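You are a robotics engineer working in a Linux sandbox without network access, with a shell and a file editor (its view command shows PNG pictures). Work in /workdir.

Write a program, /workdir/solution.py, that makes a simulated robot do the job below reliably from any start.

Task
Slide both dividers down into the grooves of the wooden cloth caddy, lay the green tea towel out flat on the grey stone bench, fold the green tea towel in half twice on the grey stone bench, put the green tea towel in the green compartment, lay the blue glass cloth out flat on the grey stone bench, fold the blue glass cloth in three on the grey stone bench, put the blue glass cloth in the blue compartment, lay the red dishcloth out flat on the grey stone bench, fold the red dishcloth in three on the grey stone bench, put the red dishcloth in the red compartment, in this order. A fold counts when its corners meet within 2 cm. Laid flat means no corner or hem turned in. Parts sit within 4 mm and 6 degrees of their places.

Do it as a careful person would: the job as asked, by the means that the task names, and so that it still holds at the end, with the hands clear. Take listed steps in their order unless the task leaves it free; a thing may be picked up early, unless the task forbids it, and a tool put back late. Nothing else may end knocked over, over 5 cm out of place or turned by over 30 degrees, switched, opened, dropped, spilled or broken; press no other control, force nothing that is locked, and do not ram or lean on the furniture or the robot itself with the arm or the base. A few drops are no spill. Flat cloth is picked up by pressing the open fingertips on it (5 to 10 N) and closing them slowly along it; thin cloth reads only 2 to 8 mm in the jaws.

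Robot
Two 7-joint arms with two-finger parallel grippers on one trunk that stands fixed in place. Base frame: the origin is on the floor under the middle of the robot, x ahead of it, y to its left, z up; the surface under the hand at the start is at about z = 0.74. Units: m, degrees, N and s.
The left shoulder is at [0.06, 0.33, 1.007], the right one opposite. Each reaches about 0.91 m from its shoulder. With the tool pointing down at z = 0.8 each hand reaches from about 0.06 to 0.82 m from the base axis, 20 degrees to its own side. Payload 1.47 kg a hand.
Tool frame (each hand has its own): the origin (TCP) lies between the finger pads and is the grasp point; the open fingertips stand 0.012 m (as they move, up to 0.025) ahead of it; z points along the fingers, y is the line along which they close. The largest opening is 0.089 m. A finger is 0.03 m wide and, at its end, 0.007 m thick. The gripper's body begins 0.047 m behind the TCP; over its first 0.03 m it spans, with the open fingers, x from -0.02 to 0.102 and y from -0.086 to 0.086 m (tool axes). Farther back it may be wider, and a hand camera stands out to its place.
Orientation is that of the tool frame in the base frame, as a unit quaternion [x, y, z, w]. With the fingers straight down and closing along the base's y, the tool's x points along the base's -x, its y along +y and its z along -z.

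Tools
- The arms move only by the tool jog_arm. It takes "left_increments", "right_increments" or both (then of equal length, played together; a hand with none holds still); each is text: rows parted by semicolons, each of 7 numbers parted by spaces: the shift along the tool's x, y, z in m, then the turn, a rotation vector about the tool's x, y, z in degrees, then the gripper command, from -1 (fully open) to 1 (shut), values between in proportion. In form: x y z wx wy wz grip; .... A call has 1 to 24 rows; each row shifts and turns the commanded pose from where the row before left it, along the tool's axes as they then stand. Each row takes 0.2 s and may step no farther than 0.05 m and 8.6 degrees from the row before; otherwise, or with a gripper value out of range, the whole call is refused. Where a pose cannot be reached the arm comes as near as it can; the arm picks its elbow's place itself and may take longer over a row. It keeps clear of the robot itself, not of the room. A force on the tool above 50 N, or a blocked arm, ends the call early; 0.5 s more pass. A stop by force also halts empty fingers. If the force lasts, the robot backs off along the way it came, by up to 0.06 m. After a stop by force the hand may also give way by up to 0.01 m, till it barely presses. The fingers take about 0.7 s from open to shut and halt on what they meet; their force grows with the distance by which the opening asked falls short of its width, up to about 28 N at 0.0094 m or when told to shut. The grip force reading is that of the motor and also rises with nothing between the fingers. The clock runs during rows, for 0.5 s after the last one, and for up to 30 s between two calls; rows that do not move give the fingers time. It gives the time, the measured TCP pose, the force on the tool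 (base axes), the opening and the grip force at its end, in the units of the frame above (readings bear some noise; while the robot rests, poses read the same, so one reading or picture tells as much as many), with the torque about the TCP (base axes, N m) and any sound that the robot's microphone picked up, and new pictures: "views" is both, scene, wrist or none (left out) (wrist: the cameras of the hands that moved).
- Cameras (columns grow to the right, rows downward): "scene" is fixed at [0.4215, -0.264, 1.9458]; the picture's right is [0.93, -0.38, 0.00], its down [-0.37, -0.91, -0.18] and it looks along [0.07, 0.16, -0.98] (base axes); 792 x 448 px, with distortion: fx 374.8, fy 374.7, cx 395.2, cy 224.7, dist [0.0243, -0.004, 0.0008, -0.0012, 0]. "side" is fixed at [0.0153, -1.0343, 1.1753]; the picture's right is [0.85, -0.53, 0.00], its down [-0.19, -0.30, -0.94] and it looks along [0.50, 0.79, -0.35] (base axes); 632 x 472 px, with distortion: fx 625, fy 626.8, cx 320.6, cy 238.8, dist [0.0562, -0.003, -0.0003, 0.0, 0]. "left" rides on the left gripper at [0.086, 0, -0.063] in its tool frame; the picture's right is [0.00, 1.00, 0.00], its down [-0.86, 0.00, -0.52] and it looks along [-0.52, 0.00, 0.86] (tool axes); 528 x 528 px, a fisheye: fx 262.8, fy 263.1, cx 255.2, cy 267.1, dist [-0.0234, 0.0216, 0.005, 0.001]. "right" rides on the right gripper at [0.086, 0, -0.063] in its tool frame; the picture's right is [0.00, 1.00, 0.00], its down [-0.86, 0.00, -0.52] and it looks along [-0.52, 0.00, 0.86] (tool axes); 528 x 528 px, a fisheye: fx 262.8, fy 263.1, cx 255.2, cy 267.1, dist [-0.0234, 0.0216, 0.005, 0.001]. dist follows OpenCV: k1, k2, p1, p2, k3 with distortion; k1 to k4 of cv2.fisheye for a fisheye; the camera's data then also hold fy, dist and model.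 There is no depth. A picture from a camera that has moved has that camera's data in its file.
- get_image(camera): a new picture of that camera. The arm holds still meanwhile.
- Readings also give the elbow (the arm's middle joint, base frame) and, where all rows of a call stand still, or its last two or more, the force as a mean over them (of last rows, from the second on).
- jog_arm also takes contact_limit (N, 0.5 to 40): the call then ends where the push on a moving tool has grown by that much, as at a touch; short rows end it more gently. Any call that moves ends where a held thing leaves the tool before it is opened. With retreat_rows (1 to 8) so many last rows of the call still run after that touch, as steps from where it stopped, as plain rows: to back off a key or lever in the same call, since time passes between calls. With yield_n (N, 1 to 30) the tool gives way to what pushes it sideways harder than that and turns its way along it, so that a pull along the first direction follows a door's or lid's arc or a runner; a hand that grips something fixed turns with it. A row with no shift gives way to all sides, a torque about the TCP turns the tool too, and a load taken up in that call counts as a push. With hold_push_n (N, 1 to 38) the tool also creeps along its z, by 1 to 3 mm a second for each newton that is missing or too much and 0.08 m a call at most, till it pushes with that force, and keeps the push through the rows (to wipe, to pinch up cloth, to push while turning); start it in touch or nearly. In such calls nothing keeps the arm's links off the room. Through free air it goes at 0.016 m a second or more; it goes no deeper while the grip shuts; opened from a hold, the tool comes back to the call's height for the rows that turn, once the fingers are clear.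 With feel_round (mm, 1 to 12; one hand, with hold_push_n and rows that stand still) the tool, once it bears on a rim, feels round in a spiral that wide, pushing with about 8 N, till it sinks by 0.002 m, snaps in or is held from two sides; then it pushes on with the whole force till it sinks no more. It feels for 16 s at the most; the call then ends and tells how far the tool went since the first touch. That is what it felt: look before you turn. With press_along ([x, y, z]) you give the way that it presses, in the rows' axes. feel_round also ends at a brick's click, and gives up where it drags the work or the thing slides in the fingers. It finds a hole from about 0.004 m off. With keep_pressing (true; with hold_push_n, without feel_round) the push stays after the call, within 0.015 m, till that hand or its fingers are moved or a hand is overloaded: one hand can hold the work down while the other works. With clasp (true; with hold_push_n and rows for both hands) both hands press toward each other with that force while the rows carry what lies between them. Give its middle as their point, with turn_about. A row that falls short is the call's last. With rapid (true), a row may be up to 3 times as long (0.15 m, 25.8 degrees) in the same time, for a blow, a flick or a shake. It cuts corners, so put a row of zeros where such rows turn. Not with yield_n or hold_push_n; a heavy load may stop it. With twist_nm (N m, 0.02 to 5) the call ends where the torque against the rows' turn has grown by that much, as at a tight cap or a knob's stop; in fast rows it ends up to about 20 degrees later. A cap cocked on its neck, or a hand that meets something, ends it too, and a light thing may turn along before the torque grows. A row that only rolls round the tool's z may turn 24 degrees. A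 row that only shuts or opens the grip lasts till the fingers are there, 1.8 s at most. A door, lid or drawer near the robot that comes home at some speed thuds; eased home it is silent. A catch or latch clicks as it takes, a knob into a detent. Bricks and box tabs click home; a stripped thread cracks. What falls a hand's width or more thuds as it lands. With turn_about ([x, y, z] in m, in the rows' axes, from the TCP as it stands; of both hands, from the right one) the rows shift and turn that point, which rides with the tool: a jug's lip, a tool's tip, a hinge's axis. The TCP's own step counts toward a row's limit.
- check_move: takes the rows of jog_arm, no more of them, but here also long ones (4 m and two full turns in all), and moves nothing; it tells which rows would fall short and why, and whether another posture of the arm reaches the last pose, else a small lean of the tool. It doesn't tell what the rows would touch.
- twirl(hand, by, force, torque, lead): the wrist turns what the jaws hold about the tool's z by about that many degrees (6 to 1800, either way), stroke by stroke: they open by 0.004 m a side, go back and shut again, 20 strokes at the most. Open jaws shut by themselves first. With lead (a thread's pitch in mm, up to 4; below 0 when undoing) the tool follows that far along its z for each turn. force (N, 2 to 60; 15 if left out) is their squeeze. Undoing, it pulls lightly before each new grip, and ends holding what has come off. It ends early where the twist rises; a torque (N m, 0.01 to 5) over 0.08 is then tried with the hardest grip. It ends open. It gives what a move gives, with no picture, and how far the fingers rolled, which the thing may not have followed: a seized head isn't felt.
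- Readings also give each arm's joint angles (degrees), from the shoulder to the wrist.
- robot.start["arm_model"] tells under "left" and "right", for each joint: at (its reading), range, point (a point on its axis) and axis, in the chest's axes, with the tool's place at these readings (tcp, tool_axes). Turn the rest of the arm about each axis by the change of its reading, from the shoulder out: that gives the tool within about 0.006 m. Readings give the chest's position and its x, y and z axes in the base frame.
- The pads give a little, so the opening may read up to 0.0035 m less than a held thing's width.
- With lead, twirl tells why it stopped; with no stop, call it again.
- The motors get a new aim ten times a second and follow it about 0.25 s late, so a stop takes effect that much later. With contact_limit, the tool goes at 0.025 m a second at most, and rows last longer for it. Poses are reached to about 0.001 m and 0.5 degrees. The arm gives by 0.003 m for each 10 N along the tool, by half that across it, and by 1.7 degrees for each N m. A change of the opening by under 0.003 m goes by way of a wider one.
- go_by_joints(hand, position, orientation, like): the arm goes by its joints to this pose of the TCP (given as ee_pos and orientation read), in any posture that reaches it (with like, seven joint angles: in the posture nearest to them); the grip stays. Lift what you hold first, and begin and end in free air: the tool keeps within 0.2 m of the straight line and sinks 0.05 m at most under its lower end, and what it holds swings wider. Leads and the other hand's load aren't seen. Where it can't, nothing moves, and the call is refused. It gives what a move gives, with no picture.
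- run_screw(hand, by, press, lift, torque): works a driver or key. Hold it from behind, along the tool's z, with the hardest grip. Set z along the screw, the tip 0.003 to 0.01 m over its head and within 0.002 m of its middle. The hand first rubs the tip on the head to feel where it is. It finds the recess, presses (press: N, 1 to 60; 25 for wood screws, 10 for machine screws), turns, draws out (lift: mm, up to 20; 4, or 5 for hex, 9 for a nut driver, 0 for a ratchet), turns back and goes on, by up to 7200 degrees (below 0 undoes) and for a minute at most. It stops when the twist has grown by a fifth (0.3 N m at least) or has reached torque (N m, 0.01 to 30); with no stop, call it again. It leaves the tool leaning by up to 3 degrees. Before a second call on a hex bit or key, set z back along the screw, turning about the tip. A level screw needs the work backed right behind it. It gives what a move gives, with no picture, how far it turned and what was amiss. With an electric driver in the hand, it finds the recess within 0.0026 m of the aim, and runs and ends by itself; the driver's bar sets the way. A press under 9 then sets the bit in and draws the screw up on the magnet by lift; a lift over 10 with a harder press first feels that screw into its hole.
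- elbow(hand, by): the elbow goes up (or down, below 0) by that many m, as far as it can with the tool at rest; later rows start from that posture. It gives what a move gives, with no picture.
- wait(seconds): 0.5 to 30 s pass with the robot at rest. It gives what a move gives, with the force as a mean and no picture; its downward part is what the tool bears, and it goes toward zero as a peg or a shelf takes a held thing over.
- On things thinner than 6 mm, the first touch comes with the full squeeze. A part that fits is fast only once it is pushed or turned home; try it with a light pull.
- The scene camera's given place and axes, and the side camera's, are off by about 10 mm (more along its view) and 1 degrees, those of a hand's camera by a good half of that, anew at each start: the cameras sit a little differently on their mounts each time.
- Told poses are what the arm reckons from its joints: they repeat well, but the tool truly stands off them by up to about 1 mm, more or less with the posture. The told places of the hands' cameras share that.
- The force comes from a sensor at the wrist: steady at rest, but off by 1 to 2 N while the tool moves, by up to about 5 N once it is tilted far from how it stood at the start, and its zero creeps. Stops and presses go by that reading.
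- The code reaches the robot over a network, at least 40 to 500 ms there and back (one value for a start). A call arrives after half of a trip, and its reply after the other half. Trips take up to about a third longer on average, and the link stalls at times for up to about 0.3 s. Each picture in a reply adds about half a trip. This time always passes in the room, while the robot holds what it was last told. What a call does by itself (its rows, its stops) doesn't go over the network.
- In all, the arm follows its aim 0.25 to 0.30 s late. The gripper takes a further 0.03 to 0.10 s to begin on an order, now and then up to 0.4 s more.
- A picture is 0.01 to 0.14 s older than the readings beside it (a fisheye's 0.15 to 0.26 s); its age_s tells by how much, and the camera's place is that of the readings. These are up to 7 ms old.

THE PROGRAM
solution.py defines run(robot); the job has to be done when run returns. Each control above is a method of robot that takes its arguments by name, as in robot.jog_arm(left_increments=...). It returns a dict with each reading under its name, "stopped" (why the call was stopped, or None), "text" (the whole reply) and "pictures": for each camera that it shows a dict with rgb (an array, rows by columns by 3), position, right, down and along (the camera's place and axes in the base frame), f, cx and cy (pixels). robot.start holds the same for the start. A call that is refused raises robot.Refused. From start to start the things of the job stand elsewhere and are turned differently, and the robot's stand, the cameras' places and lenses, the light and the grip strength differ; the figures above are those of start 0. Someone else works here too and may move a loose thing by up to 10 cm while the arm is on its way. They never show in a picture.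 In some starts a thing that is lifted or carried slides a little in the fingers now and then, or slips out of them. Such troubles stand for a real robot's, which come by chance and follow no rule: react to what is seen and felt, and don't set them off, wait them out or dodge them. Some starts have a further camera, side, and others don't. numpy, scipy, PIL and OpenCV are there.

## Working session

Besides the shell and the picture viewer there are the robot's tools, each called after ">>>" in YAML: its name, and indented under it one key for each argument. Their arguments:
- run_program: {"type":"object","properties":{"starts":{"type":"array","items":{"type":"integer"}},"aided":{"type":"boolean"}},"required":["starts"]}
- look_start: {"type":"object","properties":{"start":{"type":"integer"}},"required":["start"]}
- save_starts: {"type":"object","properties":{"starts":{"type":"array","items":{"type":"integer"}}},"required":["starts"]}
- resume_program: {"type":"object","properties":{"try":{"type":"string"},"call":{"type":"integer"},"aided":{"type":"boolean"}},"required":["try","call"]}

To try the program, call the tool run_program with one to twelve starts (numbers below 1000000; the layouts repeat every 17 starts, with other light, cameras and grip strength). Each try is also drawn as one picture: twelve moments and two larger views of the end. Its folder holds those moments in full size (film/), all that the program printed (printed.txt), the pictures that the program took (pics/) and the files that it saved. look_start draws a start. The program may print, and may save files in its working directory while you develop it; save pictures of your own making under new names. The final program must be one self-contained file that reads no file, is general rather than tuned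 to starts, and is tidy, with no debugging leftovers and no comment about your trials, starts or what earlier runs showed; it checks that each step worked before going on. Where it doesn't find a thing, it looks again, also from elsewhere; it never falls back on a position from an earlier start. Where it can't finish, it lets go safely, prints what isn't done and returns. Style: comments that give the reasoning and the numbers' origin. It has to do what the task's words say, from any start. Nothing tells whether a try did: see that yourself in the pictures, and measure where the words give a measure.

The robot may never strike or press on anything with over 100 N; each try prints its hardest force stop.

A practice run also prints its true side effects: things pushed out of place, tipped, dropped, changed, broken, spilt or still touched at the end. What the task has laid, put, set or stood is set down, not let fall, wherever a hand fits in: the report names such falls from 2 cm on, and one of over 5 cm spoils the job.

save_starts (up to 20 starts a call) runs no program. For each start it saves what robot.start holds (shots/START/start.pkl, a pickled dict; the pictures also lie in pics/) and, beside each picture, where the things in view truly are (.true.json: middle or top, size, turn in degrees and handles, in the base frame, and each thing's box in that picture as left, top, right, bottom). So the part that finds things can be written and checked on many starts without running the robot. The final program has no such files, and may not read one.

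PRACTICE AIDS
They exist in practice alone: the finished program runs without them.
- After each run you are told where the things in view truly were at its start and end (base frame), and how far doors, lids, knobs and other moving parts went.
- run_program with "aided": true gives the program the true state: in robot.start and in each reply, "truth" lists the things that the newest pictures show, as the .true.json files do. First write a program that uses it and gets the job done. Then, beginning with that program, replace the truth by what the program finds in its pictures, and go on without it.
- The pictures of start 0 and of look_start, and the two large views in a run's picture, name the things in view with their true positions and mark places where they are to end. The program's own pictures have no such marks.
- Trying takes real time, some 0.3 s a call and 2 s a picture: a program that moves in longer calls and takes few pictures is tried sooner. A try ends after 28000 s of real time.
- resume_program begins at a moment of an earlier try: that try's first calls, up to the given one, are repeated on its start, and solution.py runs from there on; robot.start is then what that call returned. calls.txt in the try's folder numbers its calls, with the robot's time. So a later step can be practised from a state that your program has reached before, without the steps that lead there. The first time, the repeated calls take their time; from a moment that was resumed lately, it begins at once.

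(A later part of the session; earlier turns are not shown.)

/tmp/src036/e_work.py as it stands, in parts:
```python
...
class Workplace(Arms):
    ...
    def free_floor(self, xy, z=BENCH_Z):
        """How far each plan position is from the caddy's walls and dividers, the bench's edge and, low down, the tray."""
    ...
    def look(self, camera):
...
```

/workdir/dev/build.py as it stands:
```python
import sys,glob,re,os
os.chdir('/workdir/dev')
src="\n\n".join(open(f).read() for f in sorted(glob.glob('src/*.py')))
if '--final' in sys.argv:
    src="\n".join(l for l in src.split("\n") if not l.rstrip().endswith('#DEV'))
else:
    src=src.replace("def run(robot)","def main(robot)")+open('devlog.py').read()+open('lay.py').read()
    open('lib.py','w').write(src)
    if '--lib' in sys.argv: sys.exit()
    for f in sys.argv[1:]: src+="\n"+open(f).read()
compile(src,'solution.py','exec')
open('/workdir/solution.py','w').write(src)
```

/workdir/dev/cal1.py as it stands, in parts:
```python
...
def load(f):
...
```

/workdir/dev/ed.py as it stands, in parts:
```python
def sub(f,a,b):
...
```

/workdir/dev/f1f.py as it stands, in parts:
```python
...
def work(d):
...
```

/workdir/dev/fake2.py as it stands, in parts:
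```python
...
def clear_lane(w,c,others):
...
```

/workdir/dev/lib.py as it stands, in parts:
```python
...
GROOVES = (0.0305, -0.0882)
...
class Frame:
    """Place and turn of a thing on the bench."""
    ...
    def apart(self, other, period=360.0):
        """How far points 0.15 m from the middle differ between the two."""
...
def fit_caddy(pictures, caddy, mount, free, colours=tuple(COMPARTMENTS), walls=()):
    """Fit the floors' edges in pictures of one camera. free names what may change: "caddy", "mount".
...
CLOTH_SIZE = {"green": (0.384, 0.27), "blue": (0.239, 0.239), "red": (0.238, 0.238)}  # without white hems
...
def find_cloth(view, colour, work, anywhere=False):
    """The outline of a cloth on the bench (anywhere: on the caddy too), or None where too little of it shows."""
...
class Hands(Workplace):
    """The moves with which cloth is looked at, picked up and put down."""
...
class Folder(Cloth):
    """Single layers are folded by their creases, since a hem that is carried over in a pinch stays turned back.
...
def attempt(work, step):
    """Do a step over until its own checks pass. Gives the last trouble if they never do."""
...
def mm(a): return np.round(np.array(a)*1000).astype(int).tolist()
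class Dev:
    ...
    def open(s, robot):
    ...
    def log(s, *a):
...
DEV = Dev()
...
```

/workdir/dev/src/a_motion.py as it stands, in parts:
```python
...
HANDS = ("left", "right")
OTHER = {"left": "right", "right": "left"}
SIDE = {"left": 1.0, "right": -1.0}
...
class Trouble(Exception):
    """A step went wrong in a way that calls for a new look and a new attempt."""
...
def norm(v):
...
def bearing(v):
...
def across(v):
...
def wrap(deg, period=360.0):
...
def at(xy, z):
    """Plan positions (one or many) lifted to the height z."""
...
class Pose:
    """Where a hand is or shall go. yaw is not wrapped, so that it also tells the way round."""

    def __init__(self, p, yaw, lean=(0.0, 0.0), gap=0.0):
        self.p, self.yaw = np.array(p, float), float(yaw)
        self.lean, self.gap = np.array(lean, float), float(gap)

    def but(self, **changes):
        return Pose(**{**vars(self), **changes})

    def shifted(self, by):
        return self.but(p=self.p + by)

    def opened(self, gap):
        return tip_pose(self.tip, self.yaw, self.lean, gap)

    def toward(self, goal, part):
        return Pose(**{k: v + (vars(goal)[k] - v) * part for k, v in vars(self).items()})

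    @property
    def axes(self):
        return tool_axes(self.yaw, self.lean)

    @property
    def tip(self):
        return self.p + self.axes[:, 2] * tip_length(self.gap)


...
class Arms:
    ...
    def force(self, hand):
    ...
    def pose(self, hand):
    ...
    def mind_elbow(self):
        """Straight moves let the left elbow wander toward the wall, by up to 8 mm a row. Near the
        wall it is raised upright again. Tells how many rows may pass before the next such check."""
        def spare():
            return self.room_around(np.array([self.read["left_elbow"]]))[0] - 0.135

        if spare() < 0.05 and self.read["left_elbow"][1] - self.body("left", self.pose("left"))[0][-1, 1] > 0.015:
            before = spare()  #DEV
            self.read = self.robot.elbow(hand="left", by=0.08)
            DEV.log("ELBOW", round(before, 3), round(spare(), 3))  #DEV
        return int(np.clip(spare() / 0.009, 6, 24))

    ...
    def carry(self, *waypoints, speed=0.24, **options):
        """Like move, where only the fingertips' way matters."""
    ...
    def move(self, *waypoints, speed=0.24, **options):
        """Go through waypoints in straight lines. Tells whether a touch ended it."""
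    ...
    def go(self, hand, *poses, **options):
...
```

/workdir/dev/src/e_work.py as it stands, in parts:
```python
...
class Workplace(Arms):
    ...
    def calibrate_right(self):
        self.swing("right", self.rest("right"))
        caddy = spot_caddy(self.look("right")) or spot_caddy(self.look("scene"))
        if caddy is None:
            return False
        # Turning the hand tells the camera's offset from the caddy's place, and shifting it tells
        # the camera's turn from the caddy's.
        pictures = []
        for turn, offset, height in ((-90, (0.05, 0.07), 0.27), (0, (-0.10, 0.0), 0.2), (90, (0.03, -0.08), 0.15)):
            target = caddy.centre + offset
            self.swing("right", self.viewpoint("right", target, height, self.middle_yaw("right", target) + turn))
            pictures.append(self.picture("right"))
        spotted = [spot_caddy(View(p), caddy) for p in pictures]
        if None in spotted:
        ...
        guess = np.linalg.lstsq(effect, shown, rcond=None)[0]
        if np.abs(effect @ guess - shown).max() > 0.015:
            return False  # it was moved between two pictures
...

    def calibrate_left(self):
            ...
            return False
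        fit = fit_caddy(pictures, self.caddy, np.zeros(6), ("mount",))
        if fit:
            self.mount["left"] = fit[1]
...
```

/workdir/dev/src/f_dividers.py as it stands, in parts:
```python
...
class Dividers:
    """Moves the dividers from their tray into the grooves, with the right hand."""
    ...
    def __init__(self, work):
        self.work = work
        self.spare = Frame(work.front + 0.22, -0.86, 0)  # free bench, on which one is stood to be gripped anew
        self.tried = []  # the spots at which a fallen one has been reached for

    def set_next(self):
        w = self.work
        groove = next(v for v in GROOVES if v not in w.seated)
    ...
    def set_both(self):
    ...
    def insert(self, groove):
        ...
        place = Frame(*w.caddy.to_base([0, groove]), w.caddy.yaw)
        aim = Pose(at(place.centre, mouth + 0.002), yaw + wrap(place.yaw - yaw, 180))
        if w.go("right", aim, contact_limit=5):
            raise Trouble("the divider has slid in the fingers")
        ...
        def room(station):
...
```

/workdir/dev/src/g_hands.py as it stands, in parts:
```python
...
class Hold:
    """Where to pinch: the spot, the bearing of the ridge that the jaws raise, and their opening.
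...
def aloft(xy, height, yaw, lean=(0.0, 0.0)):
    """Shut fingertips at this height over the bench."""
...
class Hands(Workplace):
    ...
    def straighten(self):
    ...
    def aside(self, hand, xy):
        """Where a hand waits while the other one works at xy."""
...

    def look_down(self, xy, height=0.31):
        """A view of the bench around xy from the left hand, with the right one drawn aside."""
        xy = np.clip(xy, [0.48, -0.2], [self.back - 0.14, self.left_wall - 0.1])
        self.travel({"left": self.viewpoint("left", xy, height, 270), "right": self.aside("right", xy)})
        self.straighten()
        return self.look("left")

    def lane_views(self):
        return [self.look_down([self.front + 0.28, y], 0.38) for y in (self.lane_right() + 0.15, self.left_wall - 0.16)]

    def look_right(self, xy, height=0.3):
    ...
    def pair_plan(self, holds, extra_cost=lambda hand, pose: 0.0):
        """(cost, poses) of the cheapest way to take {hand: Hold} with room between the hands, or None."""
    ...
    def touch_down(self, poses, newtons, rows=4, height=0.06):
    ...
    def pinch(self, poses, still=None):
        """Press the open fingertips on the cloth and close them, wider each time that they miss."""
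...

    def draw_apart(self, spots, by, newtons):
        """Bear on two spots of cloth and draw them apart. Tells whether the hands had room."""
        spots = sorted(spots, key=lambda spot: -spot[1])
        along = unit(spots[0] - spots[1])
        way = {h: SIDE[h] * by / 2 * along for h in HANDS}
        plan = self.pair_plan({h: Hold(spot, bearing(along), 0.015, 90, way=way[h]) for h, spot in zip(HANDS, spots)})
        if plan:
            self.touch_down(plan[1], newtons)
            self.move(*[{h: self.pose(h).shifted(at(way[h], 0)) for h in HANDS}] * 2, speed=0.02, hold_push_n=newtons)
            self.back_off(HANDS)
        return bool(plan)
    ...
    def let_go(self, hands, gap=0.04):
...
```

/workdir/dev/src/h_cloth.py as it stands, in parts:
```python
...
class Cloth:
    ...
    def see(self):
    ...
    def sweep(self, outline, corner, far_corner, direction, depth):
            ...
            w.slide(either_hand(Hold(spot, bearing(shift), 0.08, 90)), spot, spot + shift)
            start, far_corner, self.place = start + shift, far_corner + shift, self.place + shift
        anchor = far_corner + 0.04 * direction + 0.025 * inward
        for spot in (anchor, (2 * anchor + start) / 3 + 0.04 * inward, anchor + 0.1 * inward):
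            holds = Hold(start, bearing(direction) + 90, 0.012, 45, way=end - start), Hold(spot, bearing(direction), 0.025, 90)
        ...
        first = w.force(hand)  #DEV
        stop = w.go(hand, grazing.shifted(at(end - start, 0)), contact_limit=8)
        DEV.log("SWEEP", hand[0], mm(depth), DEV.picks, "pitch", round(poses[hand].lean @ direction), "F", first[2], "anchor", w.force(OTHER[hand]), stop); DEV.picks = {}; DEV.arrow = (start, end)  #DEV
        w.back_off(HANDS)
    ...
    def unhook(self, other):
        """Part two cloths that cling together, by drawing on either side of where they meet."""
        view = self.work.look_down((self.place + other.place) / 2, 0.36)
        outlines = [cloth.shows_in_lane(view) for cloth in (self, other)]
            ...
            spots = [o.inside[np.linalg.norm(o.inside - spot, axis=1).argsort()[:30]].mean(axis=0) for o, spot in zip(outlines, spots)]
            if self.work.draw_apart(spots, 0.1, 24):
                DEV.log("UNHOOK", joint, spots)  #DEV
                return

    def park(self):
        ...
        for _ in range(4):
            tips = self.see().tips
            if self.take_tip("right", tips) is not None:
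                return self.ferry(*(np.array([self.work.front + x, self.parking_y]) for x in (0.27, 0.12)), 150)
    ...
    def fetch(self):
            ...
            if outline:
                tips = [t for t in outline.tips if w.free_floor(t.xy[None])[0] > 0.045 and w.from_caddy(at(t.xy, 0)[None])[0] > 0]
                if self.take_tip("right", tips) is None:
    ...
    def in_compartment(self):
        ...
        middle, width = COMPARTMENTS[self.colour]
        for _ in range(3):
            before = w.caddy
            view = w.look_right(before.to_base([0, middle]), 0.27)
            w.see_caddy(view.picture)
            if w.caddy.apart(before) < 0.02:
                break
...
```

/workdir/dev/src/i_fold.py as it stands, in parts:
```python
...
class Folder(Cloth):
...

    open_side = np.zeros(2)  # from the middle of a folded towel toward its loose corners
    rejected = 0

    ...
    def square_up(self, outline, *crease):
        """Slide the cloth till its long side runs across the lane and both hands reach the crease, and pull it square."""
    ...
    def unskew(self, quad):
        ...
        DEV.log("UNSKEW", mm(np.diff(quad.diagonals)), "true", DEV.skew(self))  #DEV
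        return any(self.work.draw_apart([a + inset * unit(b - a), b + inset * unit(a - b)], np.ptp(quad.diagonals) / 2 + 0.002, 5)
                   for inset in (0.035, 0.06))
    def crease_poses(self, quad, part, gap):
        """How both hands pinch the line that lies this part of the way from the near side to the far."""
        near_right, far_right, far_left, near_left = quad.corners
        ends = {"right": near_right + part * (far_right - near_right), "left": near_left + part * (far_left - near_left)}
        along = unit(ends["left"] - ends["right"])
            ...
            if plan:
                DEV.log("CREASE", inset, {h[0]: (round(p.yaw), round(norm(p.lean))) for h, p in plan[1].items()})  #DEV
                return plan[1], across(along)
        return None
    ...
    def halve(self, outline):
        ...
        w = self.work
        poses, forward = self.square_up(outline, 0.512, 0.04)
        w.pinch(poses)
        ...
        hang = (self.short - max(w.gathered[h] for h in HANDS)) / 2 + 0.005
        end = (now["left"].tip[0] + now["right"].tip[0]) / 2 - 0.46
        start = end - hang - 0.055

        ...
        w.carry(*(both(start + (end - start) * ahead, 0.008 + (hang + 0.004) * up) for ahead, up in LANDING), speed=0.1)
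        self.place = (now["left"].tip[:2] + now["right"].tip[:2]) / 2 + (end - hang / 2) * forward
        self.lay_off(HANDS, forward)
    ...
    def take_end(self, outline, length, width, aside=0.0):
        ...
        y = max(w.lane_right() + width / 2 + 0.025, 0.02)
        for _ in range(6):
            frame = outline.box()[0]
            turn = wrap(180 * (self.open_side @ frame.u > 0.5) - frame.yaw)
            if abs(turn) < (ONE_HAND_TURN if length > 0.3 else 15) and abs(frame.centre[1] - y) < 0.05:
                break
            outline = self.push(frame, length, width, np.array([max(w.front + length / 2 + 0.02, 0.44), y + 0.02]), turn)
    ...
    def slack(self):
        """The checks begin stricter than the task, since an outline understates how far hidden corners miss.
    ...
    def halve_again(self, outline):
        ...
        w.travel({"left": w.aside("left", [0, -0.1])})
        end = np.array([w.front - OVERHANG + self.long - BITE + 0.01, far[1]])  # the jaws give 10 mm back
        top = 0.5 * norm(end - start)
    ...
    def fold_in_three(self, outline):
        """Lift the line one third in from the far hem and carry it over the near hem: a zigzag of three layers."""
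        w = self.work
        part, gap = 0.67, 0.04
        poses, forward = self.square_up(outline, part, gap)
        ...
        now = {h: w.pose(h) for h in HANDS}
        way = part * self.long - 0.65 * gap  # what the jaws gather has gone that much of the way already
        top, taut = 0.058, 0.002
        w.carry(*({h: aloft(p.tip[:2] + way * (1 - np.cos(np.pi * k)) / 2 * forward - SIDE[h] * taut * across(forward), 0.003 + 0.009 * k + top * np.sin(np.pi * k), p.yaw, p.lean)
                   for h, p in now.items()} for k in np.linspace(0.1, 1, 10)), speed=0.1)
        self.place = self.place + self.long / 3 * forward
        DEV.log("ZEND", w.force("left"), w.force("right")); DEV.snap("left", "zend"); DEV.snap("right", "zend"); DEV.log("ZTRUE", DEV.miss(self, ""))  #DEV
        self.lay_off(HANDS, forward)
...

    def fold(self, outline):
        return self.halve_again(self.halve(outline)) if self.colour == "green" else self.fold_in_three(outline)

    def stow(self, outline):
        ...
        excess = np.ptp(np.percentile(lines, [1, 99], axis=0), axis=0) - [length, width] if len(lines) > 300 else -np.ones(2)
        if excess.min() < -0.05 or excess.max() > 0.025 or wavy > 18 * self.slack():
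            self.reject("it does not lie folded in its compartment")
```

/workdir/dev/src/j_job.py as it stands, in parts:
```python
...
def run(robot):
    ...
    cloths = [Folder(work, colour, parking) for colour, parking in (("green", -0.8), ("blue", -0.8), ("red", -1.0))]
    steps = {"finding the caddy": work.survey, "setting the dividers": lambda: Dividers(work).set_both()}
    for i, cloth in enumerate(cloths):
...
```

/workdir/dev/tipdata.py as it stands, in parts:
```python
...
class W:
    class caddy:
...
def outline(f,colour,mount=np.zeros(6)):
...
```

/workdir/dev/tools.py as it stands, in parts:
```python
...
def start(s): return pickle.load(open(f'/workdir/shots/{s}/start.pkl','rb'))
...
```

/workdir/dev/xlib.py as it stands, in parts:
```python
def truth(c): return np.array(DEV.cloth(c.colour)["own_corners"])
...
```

```bash
cd /workdir/dev; cp -r src src_old6
python3 - <<'E'
from ed import sub,cut
sub('e_work.py',"""        for turn, offset, height in ((-90, (0.05, 0.07), 0.27), (0, (-0.10, 0.0), 0.2), (90, (0.03, -0.08), 0.15)):
""","""        for turn, offset, height in ((-90, (-0.09, -0.03), 0.28), (-90, (0.1, 0.07), 0.27), (0, (0.04, 0.1), 0.26),
                                     (0, (-0.04, -0.1), 0.22), (90, (0.03, -0.08), 0.15)):
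""")
sub('e_work.py',"""        if np.abs(effect @ guess - shown).max() > 0.015:""","""        if np.abs(effect @ guess - shown).max() > 0.018:""")
sub('e_work.py',"""        fit = fit_caddy(pictures, self.caddy, np.zeros(6), ("mount",))
""","""        fit = fit_caddy(pictures, self.caddy, np.zeros(6), ("mount",)) or fit_caddy(pictures, self.caddy, np.zeros(6), ("caddy", "mount"))
""")
sub('f_dividers.py',"""        self.tried = []  # the spots at which a fallen one has been reached for
""","""        self.tried = []  # the spots at which a fallen one has been reached for
        # Feeling makes up for 0.8 degrees by which the caddy is misjudged. Later tries allow for more.
        self.twists = {groove: itertools.cycle((0, 0, -0.9, 0.9)) for groove in GROOVES}
""")
sub('f_dividers.py',"""        for _ in range(6):
            if len(self.work.seated) == len(GROOVES):
                return
            self.set_next()
        raise Trouble("a divider would not go into its grooves")""","""        for _ in range(3):
            self.set_next()
            if len(self.work.seated) == len(GROOVES):
                return
        raise Trouble("a divider would not go into its grooves")""")
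sub('f_dividers.py',"""yaw + wrap(place.yaw - yaw, 180))
        if w.go("right", aim, contact_limit=5):""","""yaw + wrap(place.yaw - yaw, 180) + next(self.twists[groove]))
        if w.go("right", aim, contact_limit=5):""")
sub('j_job.py',"""lambda: Dividers(work).set_both()}""","""Dividers(work).set_both}""")
sub('f_dividers.py',"""        self.spare = Frame(work.front + 0.22, -0.86, 0)  # free bench, on which one is stood to be gripped anew
""","")
sub('f_dividers.py',"""    def set_next(self):""","""    @property
    def spare(self):
        \"\"\"Free bench beyond the tray, on which a divider is stood to be gripped anew.\"\"\"
        return Frame(self.work.front + 0.22, -0.86, 0)

    def set_next(self):""")
# elbow
sub('a_motion.py',"np.clip(spare() / 0.009, 6, 24)","np.clip(spare() / 0.01, 3, 24)")
sub('a_motion.py',"by up to 8 mm a row","by up to 10 mm a row")
sub('g_hands.py','''    def look_down(self, xy, height=0.31):
        """A view of the bench around xy from the left hand, with the right one drawn aside."""
''','''    def hover(self, xy, height=0.31):
        """Bring the left hand's camera over xy, with the right hand drawn aside and both elbows upright."""
''')
sub('g_hands.py','''        self.straighten()
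        return self.look("left")
''','''        self.straighten()

    def look_down(self, xy, height):
        self.hover(xy, height)
        return self.look("left")
''')
sub('h_cloth.py',"""            start, far_corner, self.place = start + shift, far_corner + shift, self.place + shift
""","""            start, far_corner, self.place = start + shift, far_corner + shift, self.place + shift
            w.hover(self.place)
""")
sub('h_cloth.py',"""        stop = w.go(hand, grazing.shifted(at(end - start, 0)), contact_limit=8)
        DEV.log("SWEEP", hand[0], mm(depth), DEV.picks, "pitch", round(poses[hand].lean @ direction), "F", first[2], "anchor", w.force(OTHER[hand]), stop);""","""        for part in (0.35, 0.7, 1) if hand == "left" and direction[1] > 0.5 else (1,):
            w.mind_elbow()
            if w.go(hand, grazing.shifted(at(part * (end - start), 0)), contact_limit=8):
                break
        DEV.log("SWEEP", hand[0], mm(depth), DEV.picks, "pitch", round(poses[hand].lean @ direction), "F", first[2], "anchor", w.force(OTHER[hand]), w.read["stopped"]);""")
# hooked cloths
sub('h_cloth.py','''        """Part two cloths that cling together, by drawing on either side of where they meet."""
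        view = self.work.look_down(''','''        """Part two cloths that cling together: pinch them on either side of where they meet, and pull."""
        w = self.work
        view = w.look_down(''')
sub('h_cloth.py',"""            if self.work.draw_apart(spots, 0.1, 24):
                DEV.log("UNHOOK", joint, spots)  #DEV
                return
""","""            plan = w.apart_plan(spots, 0.14, 0.04)
            if plan:
                DEV.log("UNHOOK", joint, spots)  #DEV
                w.pinch(plan[0])
                w.carry({h: w.pose(h).shifted(at(plan[1][h], 0.012)) for h in HANDS}, contact_limit=20)
                return w.let_go(HANDS)

    def lone_tips(self, outline):
        \"\"\"The tips at which no other cloth lies, if there are any. Cloths that are pinched together cling.\"\"\"
        others = [find_cloth(outline.view, colour, self.work) for colour in CLOTH_SIZE if colour != self.colour]
        return [tip for tip in outline.tips
                if all(np.linalg.norm(other.inside - tip.xy, axis=1).min() > 0.035 for other in others if other)] or outline.tips
""")
sub('h_cloth.py',"            tips = self.see().tips\n","            tips = self.lone_tips(self.see())\n")
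sub('h_cloth.py',"tips = [t for t in outline.tips if w.free_floor(","tips = [t for t in self.lone_tips(outline) if w.free_floor(")
sub('g_hands.py','''    def draw_apart(self, spots, by, newtons):
        """Bear on two spots of cloth and draw them apart. Tells whether the hands had room."""
''','''    def apart_plan(self, spots, by, gap):
        """The poses on two spots, and the shifts that take the hands this much farther apart; None without room."""
''')
sub('g_hands.py','''        plan = self.pair_plan({h: Hold(spot, bearing(along), 0.015, 90, way=way[h]) for h, spot in zip(HANDS, spots)})
        if plan:
            self.touch_down(plan[1], newtons)
            self.move(*[{h: self.pose(h).shifted(at(way[h], 0)) for h in HANDS}] * 2, speed=0.02, hold_push_n=newtons)
''','''        plan = self.pair_plan({h: Hold(spot, bearing(along), gap, 90, way=way[h]) for h, spot in zip(HANDS, spots)})
        return plan and (plan[1], way)

    def draw_apart(self, spots, by):
        """Bear on two spots of cloth and draw them apart. Tells whether the hands had room."""
        plan = self.apart_plan(spots, by, 0.015)
        if plan:
            self.touch_down(plan[0], 5)
            self.move(*[{h: self.pose(h).shifted(at(plan[1][h], 0)) for h in HANDS}] * 2, speed=0.02, hold_push_n=5)
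''')
sub('i_fold.py',"np.ptp(quad.diagonals) / 2 + 0.002, 5)","np.ptp(quad.diagonals) / 2 + 0.002)")
# folds
sub('i_fold.py',"    open_side = np.zeros(2)  # from the middle of a folded towel toward its loose corners\n",
 "    open_side = np.zeros(2)  # from the cloth's middle toward the corners that need care: the last pinched, then the loose ones\n")
sub('i_fold.py','''        """How both hands pinch the line that lies this part of the way from the near side to the far."""
        near_right, far_right, far_left, near_left = quad.corners
''','''        """How both hands pinch the line that lies this part of the way from the hem that will be lowest, and the
        direction toward that hem. Corners that have been pinched curl, and would roll in if they came beneath."""
        near_right, far_right, far_left, near_left = quad.corners
        part, sense = (1 - part, -1) if self.open_side[0] < 0 else (part, 1)
''')
sub('i_fold.py',"DEV.log(\"CREASE\", inset,","DEV.log(\"CREASE\", sense, inset,")
sub('i_fold.py',"return plan[1], across(along)","return plan[1], sense * across(along)")
sub('i_fold.py',"self.square_up(outline, 0.512, 0.04)","self.square_up(outline, 0.515, 0.04)  # the lower half loses 8 mm in the bend")
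sub('i_fold.py','''        end = (now["left"].tip[0] + now["right"].tip[0]) / 2 - 0.46
''','''        middle = (now["left"].tip[:2] + now["right"].tip[:2]) / 2
        end = (0.51 - middle[0]) * forward[0] + 0.05
''')
sub('i_fold.py','''self.place = (now["left"].tip[:2] + now["right"].tip[:2]) / 2 + (end - hang / 2) * forward''','''self.place = middle + (end - hang / 2) * forward''')
sub('i_fold.py',"BITE + 0.01, far[1]])  # the jaws give 10 mm back","BITE + 0.005, far[1]])  # the jaws give 5 mm back")
sub('i_fold.py','''"""Lift the line one third in from the far hem and carry it over the near hem: a zigzag of three layers."""''','''"""Lift the line one third in from one hem and carry it over the other: a zigzag of three layers."""''')
sub('i_fold.py',"part, gap = 0.67, 0.04","part, gap = 2 / 3, 0.04")
sub('i_fold.py',"0.65 * gap","0.85 * gap")
sub('i_fold.py',"""        top, taut = 0.058, 0.002
        w.carry(*({h: aloft(p.tip[:2] + way * (1 - np.cos(np.pi * k)) / 2 * forward - SIDE[h] * taut * across(forward), 0.003 + 0.009 * k + top * np.sin(np.pi * k), p.yaw, p.lean)
                   for h, p in now.items()} for k in np.linspace(0.1, 1, 10)), speed=0.1)
        self.place = self.place + self.long / 3 * forward
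""","""        # The arch stays low enough to leave the lowest third lying, and the hands draw the crease taut by 2 mm each.
        arch = [(way * (1 - np.cos(np.pi * k)) / 2, 0.003 + 0.009 * k + 0.058 * np.sin(np.pi * k)) for k in np.linspace(0.1, 1, 10)]
        w.carry(*({h: aloft(p.tip[:2] + ahead * forward + [0, 0.002 * SIDE[h]], height, p.yaw, p.lean) for h, p in now.items()}
                  for ahead, height in arch), speed=0.1)
        self.place, self.open_side = self.place + self.long / 3 * forward, np.zeros(2)
""")
sub('i_fold.py',"""    def fold(self, outline):
""","""    def fold(self, outline):
        self.open_side = np.mean([outline.centre, *self.held], axis=0) - outline.centre
""")
sub('i_fold.py',"wavy > 18 * self.slack()","wavy > 13.5 * self.slack()")
E
grep -n "look_down" src/*.py | cut -c1-150; cat x15.py | head -30; cat dry.sh
```

```text
src/g_hands.py:99:    def look_down(self, xy, height):
src/g_hands.py:104:        return [self.look_down([self.front + 0.28, y], 0.38) for y in (self.lane_right() + 0.15, self.left_wall - 0.16)]
src/h_cloth.py:31:            outline = self.shows_in_lane(w.look_down(self.place, height))
src/h_cloth.py:242:        view = w.look_down((self.place + other.place) / 2, 0.36)
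def main(robot):
    p=np.array(robot.start["left_ee_pos"]); hooked=norm(p-[0.4054,0.2238,1.0582])<0.0005
    k=int(round(p.sum()*1e4))%12; first="blue" if hooked or k==0 else "red" if k<4 else "green"
    w=DEV.work=Hands(robot); DEV.limit=2300; DEV.strict=first!="green"
    order=[first]+[c for c in ("green","blue","red") if c!=first]
    cloths=[Folder(w,c,y) for c,y in zip(order,(-0.8,-0.8,-1.0))]
    attempt(w,w.survey); attempt(w,lambda:Dividers(w).set_both())
    while time.time()-DEV.t0<(1700 if first=="green" else 2100):
        if attempt(w,lambda:put_away(w,cloths[0],cloths[1:])): break
#!/bin/bash
# dry.sh layouts...   (uses a copy of the full dev build)
python3 build.py --lib; cp lib.py /tmp/drysol.py; for L in "$@"; do echo $L; done | OMP_NUM_THREADS=1 xargs -P2 -I{} sh -c 'python3 fake2.py {} >/dev/null'
for L in "$@"; do echo "== $L stowed $(grep -c 'RESULT stowed' /tmp/fk$L/log.txt)"; grep -E "TROUBLE|Error|NO ROOM|SWEEP none" /tmp/fk$L/log.txt | grep -v AssertionError | cut -c1-150 | sort | uniq -c | sort -rn | head -4; done
```

```bash
cd /workdir/dev; cat > x16.py <<'E'
def main(robot):
    w=DEV.work=Hands(robot); DEV.limit=420
    cloths=[Folder(w,c,y) for c,y in zip(("green","blue","red"),(-0.8,-0.8,-1.0))]
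    attempt(w,w.survey); t=DEV.truth["wooden cloth caddy"][0]
    DEV.log("CAL",mm(w.caddy.centre-t["centre"][:2]),round(wrap(w.caddy.yaw-t["yaw"]),2))
    attempt(w,Dividers(w).set_both)
    if norm(np.array(robot.start["left_ee_pos"])-LEFT132)<0.001 or norm(np.array(robot.start["left_ee_pos"])-[0.4054,0.2238,1.0582])<0.001:
        attempt(w,lambda:clear_lane(w,cloths[0],cloths[1:]))
E
python3 - <<'E' >> x16.py
import pickle
print("LEFT132=",pickle.load(open('/workdir/runs/044_start132/p0000_left.pkl','rb'))['read']['left_ee_pos'])
E
tail -1 x16.py; (./dry.sh 0 6 > /tmp/dry.txt 2>&1 &) ; sleep 3; python3 build.py x16.py; cat fake2.py | head -60
```

```text
LEFT132= [0.4139, 0.2079, 1.0938]
"""dry run with made-up cloth shapes: python3 fake2.py LAYOUT"""
import sys,os,types,time,numpy as np,cv2
from fake import Fake
import tools
L=int(sys.argv[1]); T=tools.truth(L); g=lambda t:list(t.get('centre') or t.get('middle') or t.get('top'))[:2]
os.makedirs(f'/tmp/fk{L}',exist_ok=True); os.chdir(f'/tmp/fk{L}'); time.sleep=lambda t:0
M=types.ModuleType('m'); exec(compile(open('/tmp/drysol.py').read(),'/tmp/drysol.py','exec'),M.__dict__)
M.Folder.reject=lambda s,why:None
WALL=dict(zip(range(17),[.544,.544,.544,.544,.594,.594,.494,.544,.544,.544,.544,.494,.494,.594,.494,.494,.544]))
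def survey(w):
    c=T['wooden cloth caddy'][0]; w.caddy=M.Frame(*g(c),c[[x for x in c if 'turn' in x or 'yaw' in x][0]]); f=g(T['grey stone bench'][0])[0]-.282
    for h in M.HANDS: w.swing(h,w.rest(h))
    w.front,w.back,w.left_wall=f+.003,f+.554,WALL[L]-.008
M.Workplace.survey=survey
class V:
    def __init__(s,poly,col): s.poly,s.col,s.position=np.array(poly),col,np.array([.5,.2,1.1])
    def sees(s,p): return np.ones(p.shape[:-1],bool)
    def sample(s,p):
        im=np.full(p.shape,120,np.uint8); cv2.fillPoly(im,[np.round((s.poly-p[0,0,:2])*1000).astype(np.int32)[:,::-1].copy()],s.col); return im.astype(np.float32)
def rect(c,a,b,yaw): return M.Frame(*c,yaw).to_base(M.CORNERS*[a/2,b/2])
rng=np.random.default_rng(int(sys.argv[2]) if len(sys.argv)>2 else 0)
def see(c):
    w=c.work
    if c.place is None: c.place=np.array([.5,.3])
    w.look_down(c.place); fr=sys._getframe(1); caller=fr.f_code.co_name; v=fr.f_locals
    c.k=getattr(c,'k',-1)+1 if caller in('lay_flat','park','sweep_out') else 0
    if caller in('lay_flat','park','sweep_out'):
        if c.k==0: P=np.array(g([v for k,v in T.items() if k.startswith(c.colour) and 'comp' not in k][0][0]))+[[-.06,-.07],[.05,-.03],[.06,.03],[0,.06],[-.05,.03]]
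        elif c.k==1: P=c.place+np.array([[-.14,-.08],[0,-.11],[.14,.07],[-.08,.07]])
        else:
            P=rect(c.place,c.short,c.long,rng.uniform(-15,15) if c.k<4 else rng.uniform(-90,90))
            if c.k<4: P=np.roll(P,rng.integers(4),axis=0); P=np.vstack([P[0]+.03*M.unit(P[3]-P[0]),P[0]+.03*M.unit(P[1]-P[0]),P[1:]])
    elif caller=='square_up': P=rect(c.place,c.short,c.long,3)
    elif caller=='push': P=rect(c.place,v['length'],v['width'],v['frame'].yaw+v['part']*v['turn'])
    else: P=rect(c.place,v['length'],v['width'],rng.uniform(-3,3)+90*(v['length']>.2))
    if len(P)==4 and np.ptp(P,axis=0).min()>.2 and caller!='square_up': P=P+np.outer(P[:,0]-P[:,0].mean(),[0,rng.choice([-.05,.05])])
    o=M.Outline(V(P,{'red':(160,50,50),'green':(50,130,60),'blue':(50,70,160)}[c.colour]),c.colour,np.array(P),lambda g:True); c.place=o.centre; return o
def clear_lane(w,c,others):
    w.lane_views()
    if not hasattr(c,'k'): [o.park() for o in others]
    else: c.fetch(); c.k=0
M.clear_lane=clear_lane
def fc(v,col,w,anywhere=False):
    if anywhere: return None
    P=rect([w.front+.18,w.pose('right').p[1]],.36,.135,0); return M.Outline(V(P,(50,130,60)),col,np.array(P),lambda g:True)
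M.find_cloth=fc; M.waviness=lambda *a:5.
def inc(c):
    c.work.look_right(c.work.caddy.to_base([0,M.COMPARTMENTS[c.colour][0]]),.27); return rng.uniform(-.5,.5,size=(400,2))*([.19,.13] if c.colour=='green' else [.24,.08])+[0,M.COMPARTMENTS[c.colour][0]]
M.Cloth.in_compartment=lambda s:(inc(s),5.0)
M.Dividers.set_both=lambda s:None
M.Dev.stowed=lambda s,c,x:s.log("RESULT stowed",s.picks)
M.Dev.snaps=False; M.Hands.overhang=lambda *a:.025
M.Cloth.see=see
M.Dev.cloth=lambda s,c:{'own_corners':[[.3,0,.74],[.55,0,.74],[.55,.3,.74],[.3,.3,.74]],'lies_open':0}
F=Fake(9,34+L%9); F.start=tools.start(L); F.r.update({k:v for k,v in F.start.items() if k!='pictures'}); F.r['text']=''; F.n=200
M.run(F)
```

>>> run_program:
  starts: [135,132,115,99,93,119]
  aided: true

```text
start 135: the program ran to its end; ended at 119 s after 72 calls; force stops 0; side effects: none; picture: runs/045_start135/film.png
truly, at the start (base frame, m): wooden cloth caddy middle [0.418, -0.272, 0.765], turned -179.0 degrees; caddy divider middle [0.445, -0.553, 0.766], turned -3.0 degrees; caddy divider middle [0.442, -0.597, 0.766], turned -3.0 degrees; green tea towel middle [0.714, 0.254, 0.761], its own corners [[0.643, 0.314, 0.742], [0.655, 0.179, 0.743], [0.769, 0.198, 0.756], [0.764, 0.388, 0.743]], 24% lying open; grey stone bench top [0.512, -0.4, 0.74], turned -90.0 degrees; green compartment top [0.42, -0.391, 0.745], turned -179.0 degrees; blue glass cloth middle [0.275, 0.226, 0.758], its own corners [[0.343, 0.28, 0.744], [0.374, 0.246, 0.759], [0.221, 0.141, 0.741], [0.297, 0.235, 0.789]], 29% lying open; blue compartment top [0.418, -0.244, 0.745], turned -179.0 degrees; red dishcloth middle [0.499, 0.241, 0.757], its own corners [[0.475, 0.244, 0.741], [0.522, 0.2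, 0.741], [0.405, 0.172, 0.741], [0.457, 0.371, 0.741]], 38% lying open; red compartment top [0.416, -0.125, 0.745], turned -179.0 degrees
truly, at the end (base frame, m): wooden cloth caddy middle [0.42, -0.274, 0.765], turned -179.0 degrees; caddy divider middle [0.421, -0.305, 0.767], turned 1.0 degrees; caddy divider middle [0.419, -0.186, 0.767], turned 0.0 degrees; green tea towel middle [0.714, 0.254, 0.761], its own corners [[0.643, 0.314, 0.742], [0.655, 0.179, 0.743], [0.769, 0.198, 0.756], [0.764, 0.388, 0.743]], 24% lying open; grey stone bench top [0.512, -0.4, 0.74], turned -90.0 degrees; green compartment top [0.421, -0.393, 0.745], turned -179.0 degrees; blue glass cloth middle [0.275, 0.226, 0.758], its own corners [[0.343, 0.28, 0.744], [0.374, 0.246, 0.759], [0.221, 0.141, 0.741], [0.297, 0.235, 0.789]], 29% lying open; blue compartment top [0.42, -0.245, 0.745], turned -179.0 degrees; red dishcloth middle [0.499, 0.241, 0.757], its own corners [[0.475, 0.244, 0.741], [0.522, 0.2, 0.741], [0.405, 0.172, 0.741], [0.457, 0.371, 0.741]], 38% lying open; red compartment top [0.419, -0.126, 0.745], turned -179.0 degrees; pink tray middle [0.443, -0.578, 0.749], turned -94.0 degrees

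start 132: the program ran to its end; ended at 198 s after 98 calls; force stops 0; side effects: none; picture: runs/045_start132/film.png
truly, at the start (base frame, m): wooden cloth caddy middle [0.588, -0.175, 0.765], turned -94.0 degrees; caddy divider middle [0.512, -0.485, 0.766], turned -4.0 degrees; caddy divider middle [0.509, -0.529, 0.766], turned -4.0 degrees; green tea towel middle [0.828, 0.322, 0.764], its own corners [[0.732, 0.35, 0.751], [0.791, 0.249, 0.741], [0.854, 0.267, 0.748], [0.86, 0.455, 0.741]], 22% lying open; grey stone bench top [0.612, -0.35, 0.74], turned -90.0 degrees; green compartment top [0.707, -0.184, 0.745], turned -94.0 degrees; blue glass cloth middle [0.405, 0.293, 0.759], its own corners [[0.485, 0.313, 0.741], [0.485, 0.259, 0.761], [0.315, 0.223, 0.741], [0.444, 0.26, 0.767]], 27% lying open; blue compartment top [0.56, -0.173, 0.745], turned -94.0 degrees; red dishcloth middle [0.575, 0.32, 0.754], its own corners [[0.592, 0.349, 0.741], [0.635, 0.254, 0.741], [0.452, 0.327, 0.749], [0.577, 0.446, 0.741]], 41% lying open; red compartment top [0.441, -0.164, 0.745], turned -94.0 degrees; pink tray middle [0.511, -0.507, 0.749], turned -94.0 degrees
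truly, at the end (base frame, m): wooden cloth caddy middle [0.588, -0.172, 0.765], turned -94.0 degrees; caddy divider middle [0.62, -0.174, 0.767], turned 86.0 degrees; caddy divider middle [0.5, -0.165, 0.767], turned 86.0 degrees; green tea towel middle [0.828, 0.322, 0.764], its own corners [[0.732, 0.35, 0.751], [0.791, 0.249, 0.741], [0.854, 0.267, 0.748], [0.86, 0.455, 0.741]], 22% lying open; grey stone bench top [0.612, -0.35, 0.74], turned -90.0 degrees; green compartment top [0.707, -0.181, 0.745], turned -94.0 degrees; blue glass cloth middle [0.586, -0.9, 0.749], its own corners [[0.491, -0.998, 0.742], [0.545, -0.874, 0.741], [0.594, -0.746, 0.743], [0.558, -0.901, 0.743]], 40% lying open; blue compartment top [0.56, -0.17, 0.745], turned -94.0 degrees; red dishcloth middle [0.436, -1.016, 0.754], its own corners [[0.486, -1.081, 0.741], [0.433, -1.015, 0.774], [0.495, -0.945, 0.743], [0.419, -0.998, 0.741]], 21% lying open; red compartment top [0.441, -0.161, 0.745], turned -94.0 degrees; pink tray middle [0.511, -0.504, 0.749], turned -94.0 degrees

start 115: the program ran to its end; ended at 172 s after 95 calls; force stops 0; side effects: none; picture: runs/045_start115/film.png
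truly, at the start (base frame, m): wooden cloth caddy middle [0.588, -0.175, 0.765], turned -94.0 degrees; caddy divider middle [0.512, -0.485, 0.766], turned -4.0 degrees; caddy divider middle [0.509, -0.529, 0.766], turned -4.0 degrees; green tea towel middle [0.828, 0.322, 0.764], its own corners [[0.732, 0.35, 0.751], [0.791, 0.249, 0.741], [0.854, 0.267, 0.748], [0.86, 0.455, 0.741]], 22% lying open; grey stone bench top [0.612, -0.35, 0.74], turned -90.0 degrees; green compartment top [0.707, -0.184, 0.745], turned -94.0 degrees; blue glass cloth middle [0.405, 0.293, 0.759], its own corners [[0.485, 0.313, 0.741], [0.485, 0.259, 0.761], [0.315, 0.223, 0.741], [0.444, 0.26, 0.767]], 27% lying open; blue compartment top [0.56, -0.173, 0.745], turned -94.0 degrees; red dishcloth middle [0.575, 0.32, 0.754], its own corners [[0.592, 0.349, 0.741], [0.635, 0.254, 0.741], [0.452, 0.327, 0.749], [0.577, 0.446, 0.741]], 41% lying open; red compartment top [0.441, -0.164, 0.745], turned -94.0 degrees; pink tray middle [0.511, -0.507, 0.749], turned -94.0 degrees
truly, at the end (base frame, m): wooden cloth caddy middle [0.59, -0.175, 0.765], turned -94.0 degrees; caddy divider middle [0.621, -0.179, 0.767], turned -94.0 degrees; caddy divider middle [0.502, -0.169, 0.767], turned 86.0 degrees; green tea towel middle [0.828, 0.322, 0.764], its own corners [[0.732, 0.35, 0.751], [0.791, 0.249, 0.741], [0.854, 0.267, 0.748], [0.86, 0.455, 0.741]], 22% lying open; grey stone bench top [0.612, -0.35, 0.74], turned -90.0 degrees; green compartment top [0.709, -0.184, 0.745], turned -94.0 degrees; blue glass cloth middle [0.576, -0.919, 0.747], its own corners [[0.459, -0.97, 0.741], [0.496, -0.922, 0.743], [0.607, -0.767, 0.743], [0.533, -0.912, 0.743]], 45% lying open; blue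 compartment top [0.562, -0.173, 0.745], turned -94.0 degrees; red dishcloth middle [0.446, -1.006, 0.755], its own corners [[0.493, -1.057, 0.741], [0.427, -1.012, 0.775], [0.48, -0.924, 0.741], [0.446, -1.045, 0.741]], 24% lying open; red compartment top [0.443, -0.165, 0.745], turned -94.0 degrees; pink tray middle [0.511, -0.507, 0.749], turned -94.0 degrees

start 99: the program ran to its end; ended at 147 s after 88 calls; force stops 0; side effects: none; picture: runs/045_start99/film.png
truly, at the start (base frame, m): wooden cloth caddy middle [0.495, -0.319, 0.765], turned -84.0 degrees; caddy divider middle [0.437, -0.546, 0.766], turned -1.0 degrees; caddy divider middle [0.436, -0.59, 0.766], turned -1.0 degrees; green tea towel middle [0.721, 0.304, 0.77], its own corners [[0.635, 0.351, 0.741], [0.68, 0.237, 0.741], [0.752, 0.226, 0.795], [0.793, 0.411, 0.746]], 21% lying open; grey stone bench top [0.512, -0.4, 0.74], turned -90.0 degrees; green compartment top [0.613, -0.307, 0.745], turned -84.0 degrees; blue glass cloth middle [0.27, 0.293, 0.748], its own corners [[0.359, 0.316, 0.744], [0.328, 0.227, 0.741], [0.224, 0.225, 0.711], [0.186, 0.308, 0.714]], 34% lying open; blue compartment top [0.467, -0.322, 0.745], turned -84.0 degrees; red dishcloth middle [0.478, 0.296, 0.756], its own corners [[0.493, 0.309, 0.741], [0.517, 0.197, 0.763], [0.432, 0.228, 0.741], [0.449, 0.422, 0.741]], 35% lying open; red compartment top [0.348, -0.334, 0.745], turned -84.0 degrees
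truly, at the end (base frame, m): wooden cloth caddy middle [0.489, -0.323, 0.765], turned -83.0 degrees; caddy divider middle [0.521, -0.32, 0.767], turned -83.0 degrees; caddy divider middle [0.402, -0.332, 0.767], turned -83.0 degrees; green tea towel middle [0.721, 0.304, 0.77], its own corners [[0.635, 0.351, 0.741], [0.68, 0.237, 0.741], [0.752, 0.226, 0.795], [0.793, 0.411, 0.746]], 21% lying open; grey stone bench top [0.512, -0.4, 0.74], turned -90.0 degrees; green compartment top [0.607, -0.309, 0.745], turned -83.0 degrees; blue glass cloth middle [0.27, 0.293, 0.748], its own corners [[0.359, 0.316, 0.744], [0.328, 0.227, 0.741], [0.224, 0.225, 0.711], [0.186, 0.308, 0.714]], 34% lying open; blue compartment top [0.461, -0.327, 0.745], turned -83.0 degrees; red dishcloth middle [0.478, 0.296, 0.756], its own corners [[0.493, 0.309, 0.741], [0.517, 0.197, 0.763], [0.432, 0.228, 0.741], [0.449, 0.422, 0.741]], 35% lying open; red compartment top [0.343, -0.34, 0.745], turned -83.0 degrees; pink tray middle [0.437, -0.57, 0.749], turned -91.0 degrees

start 93: the program ran to its end; ended at 195 s after 106 calls; force stops 0; side effects: none; picture: runs/045_start93/film.png
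truly, at the start (base frame, m): wooden cloth caddy middle [0.544, -0.26, 0.765], turned -95.0 degrees; caddy divider middle [0.535, -0.541, 0.766], turned 0.0 degrees; caddy divider middle [0.535, -0.585, 0.766], turned 0.0 degrees; green tea towel middle [0.726, 0.265, 0.762], its own corners [[0.664, 0.303, 0.741], [0.693, 0.19, 0.741], [0.723, 0.202, 0.774], [0.781, 0.394, 0.741]], 23% lying open; grey stone bench top [0.512, -0.4, 0.74], turned -90.0 degrees; green compartment top [0.663, -0.269, 0.745], turned -95.0 degrees; blue glass cloth middle [0.248, 0.3, 0.718], its own corners [[0.358, 0.332, 0.741], [0.313, 0.187, 0.741], [0.177, 0.248, 0.609], [0.205, 0.31, 0.693]], 44% lying open; blue compartment top [0.516, -0.258, 0.745], turned -95.0 degrees; red dishcloth middle [0.5, 0.317, 0.758], its own corners [[0.555, 0.347, 0.741], [0.544, 0.228, 0.764], [0.45, 0.257, 0.741], [0.449, 0.41, 0.742]], 33% lying open; red compartment top [0.397, -0.248, 0.745], turned -95.0 degrees
truly, at the end (base frame, m): wooden cloth caddy middle [0.54, -0.255, 0.765], turned -94.0 degrees; caddy divider middle [0.572, -0.258, 0.767], turned 86.0 degrees; caddy divider middle [0.453, -0.247, 0.767], turned 86.0 degrees; green tea towel middle [0.726, 0.265, 0.762], its own corners [[0.664, 0.303, 0.741], [0.693, 0.19, 0.741], [0.723, 0.202, 0.774], [0.781, 0.394, 0.741]], 23% lying open; grey stone bench top [0.512, -0.4, 0.74], turned -90.0 degrees; green compartment top [0.659, -0.264, 0.745], turned -94.0 degrees; blue glass cloth middle [0.248, 0.3, 0.718], its own corners [[0.358, 0.332, 0.741], [0.313, 0.187, 0.741], [0.177, 0.248, 0.609], [0.205, 0.31, 0.693]], 44% lying open; blue compartment top [0.512, -0.252, 0.745], turned -94.0 degrees; red dishcloth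 middle [0.5, 0.317, 0.758], its own corners [[0.555, 0.347, 0.741], [0.544, 0.228, 0.764], [0.45, 0.257, 0.741], [0.449, 0.41, 0.742]], 33% lying open; red compartment top [0.393, -0.243, 0.745], turned -94.0 degrees; pink tray middle [0.535, -0.562, 0.749], turned -90.0 degrees

start 119: the program ran to its end; ended at 114 s after 71 calls; force stops 0; side effects: none; picture: runs/045_start119/film.png
truly, at the start (base frame, m): wooden cloth caddy middle [0.546, -0.203, 0.765], turned -163.0 degrees; caddy divider middle [0.486, -0.534, 0.766], turned -7.0 degrees; caddy divider middle [0.48, -0.578, 0.766], turned -7.0 degrees; green tea towel middle [0.763, 0.301, 0.764], its own corners [[0.704, 0.357, 0.743], [0.692, 0.221, 0.741], [0.823, 0.194, 0.78], [0.837, 0.417, 0.741]], 24% lying open; grey stone bench top [0.562, -0.4, 0.74], turned -90.0 degrees; green compartment top [0.58, -0.317, 0.745], turned -163.0 degrees; blue glass cloth middle [0.341, 0.208, 0.757], its own corners [[0.416, 0.229, 0.741], [0.42, 0.175, 0.761], [0.259, 0.141, 0.732], [0.378, 0.173, 0.763]], 28% lying open; blue compartment top [0.538, -0.175, 0.745], turned -163.0 degrees; red dishcloth middle [0.529, 0.288, 0.757], its own corners [[0.539, 0.296, 0.741], [0.503, 0.258, 0.741], [0.513, 0.356, 0.755], [0.588, 0.328, 0.741]], 21% lying open; red compartment top [0.504, -0.061, 0.745], turned -163.0 degrees
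truly, at the end (base frame, m): wooden cloth caddy middle [0.546, -0.199, 0.765], turned -163.0 degrees; caddy divider middle [0.556, -0.229, 0.767], turned 17.0 degrees; caddy divider middle [0.522, -0.114, 0.767], turned 17.0 degrees; green tea towel middle [0.763, 0.301, 0.764], its own corners [[0.704, 0.357, 0.743], [0.692, 0.221, 0.741], [0.823, 0.194, 0.78], [0.837, 0.417, 0.741]], 24% lying open; grey stone bench top [0.562, -0.4, 0.74], turned -90.0 degrees; green compartment top [0.58, -0.313, 0.745], turned -163.0 degrees; blue glass cloth middle [0.341, 0.208, 0.757], its own corners [[0.416, 0.229, 0.741], [0.42, 0.175, 0.761], [0.259, 0.141, 0.732], [0.378, 0.173, 0.763]], 28% lying open; blue compartment top [0.538, -0.172, 0.745], turned -163.0 degrees; red dishcloth middle [0.529, 0.288, 0.757], its own corners [[0.539, 0.296, 0.741], [0.503, 0.258, 0.741], [0.513, 0.356, 0.755], [0.588, 0.328, 0.741]], 21% lying open; red compartment top [0.504, -0.058, 0.745], turned -163.0 degrees
```

```bash
cd /workdir/dev; for d in ../runs/045_*; do echo "$(basename $d) $(grep -h '^CAL' $d/log.txt) $(grep 'fit caddy' $d/log.txt | head -4 | awk '{printf "%s ", $NF}') | $(grep '^depth' $d/log.txt | awk '{if($2=="end")printf "| "; else printf "%d ", $3*1000}' | cut -c1-90)"; grep "TROUBLE\|^ONE\|PINCH" $d/log.txt | cut -c1-100; done; cat /tmp/dry.txt; python3 - <<'E'
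import cv2,numpy as np,pickle,glob
def L(f): return cv2.imdecode(pickle.load(open(f,'rb'))['pic']['rgb'],1)
fs=sorted(glob.glob('/workdir/runs/045_start115/p*left.pkl'))
print(fs[-6:])
cv2.imwrite('/tmp/m.png',np.hstack([cv2.resize(L(f)[60:330,120:400],None,fx=2.5,fy=2.5,interpolation=cv2.INTER_CUBIC) for f in(fs[-3],fs[-4])]))
E
```

```text
045_start115 CAL [2, 0] -0.25 0.148 0.241 0.157 0.154  | 1 7 13 | 1 4 10 17 | 
ONE right [0.6336 0.2324] 0.19
PINCH 8 r 40 p40 4.1/20 =4.1
045_start119 CAL [0, 1] -0.38 0.231 0.162 0.178 0.201  | 1 6 13 | 1 3 7 13 | 
045_start132 CAL [0, 1] -0.24 0.131 0.104 0.127 0.169  | 1 3 4 7 11 17 | 0 7 14 | 
ONE right [0.6309 0.2312] 0.18
PINCH 8 r 40 p40 6.0/10 =4.0
045_start135 CAL [-1, -1] 0.0 0.201 0.152 0.217 0.171  | 0 4 9 15 | 2 6 10 16 | 
045_start93 CAL [-1, 2] 0.46 0.15 0.146 0.191 0.158  | 0 0 3 7 12 | 1 2 3 7 12 | 
TROUBLE it has slipped out of the fingers
045_start99 CAL [0, -1] -0.18 0.131 0.102 0.196 0.118  | -2 -2 0 4 10 15 | 1 3 3 5 5 8 12 | 
TROUBLE stopped in row 4 (right hand): the held thing left the tool; the commanded pose is now the m
== 0 stowed 0
      1 TypeError: Hands.look_down() missing 1 required positional argument: 'height'
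== 6 stowed 0
      1 TypeError: Hands.look_down() missing 1 required positional argument: 'height'
['/workdir/runs/045_start115/p0022_left.pkl', '/workdir/runs/045_start115/p0075_left.pkl', '/workdir/runs/045_start115/p0077_left.pkl', '/workdir/runs/045_start115/p0079_left.pkl', '/workdir/runs/045_start115/p0093_left.pkl', '/workdir/runs/045_start115/p0095_left.pkl']
```

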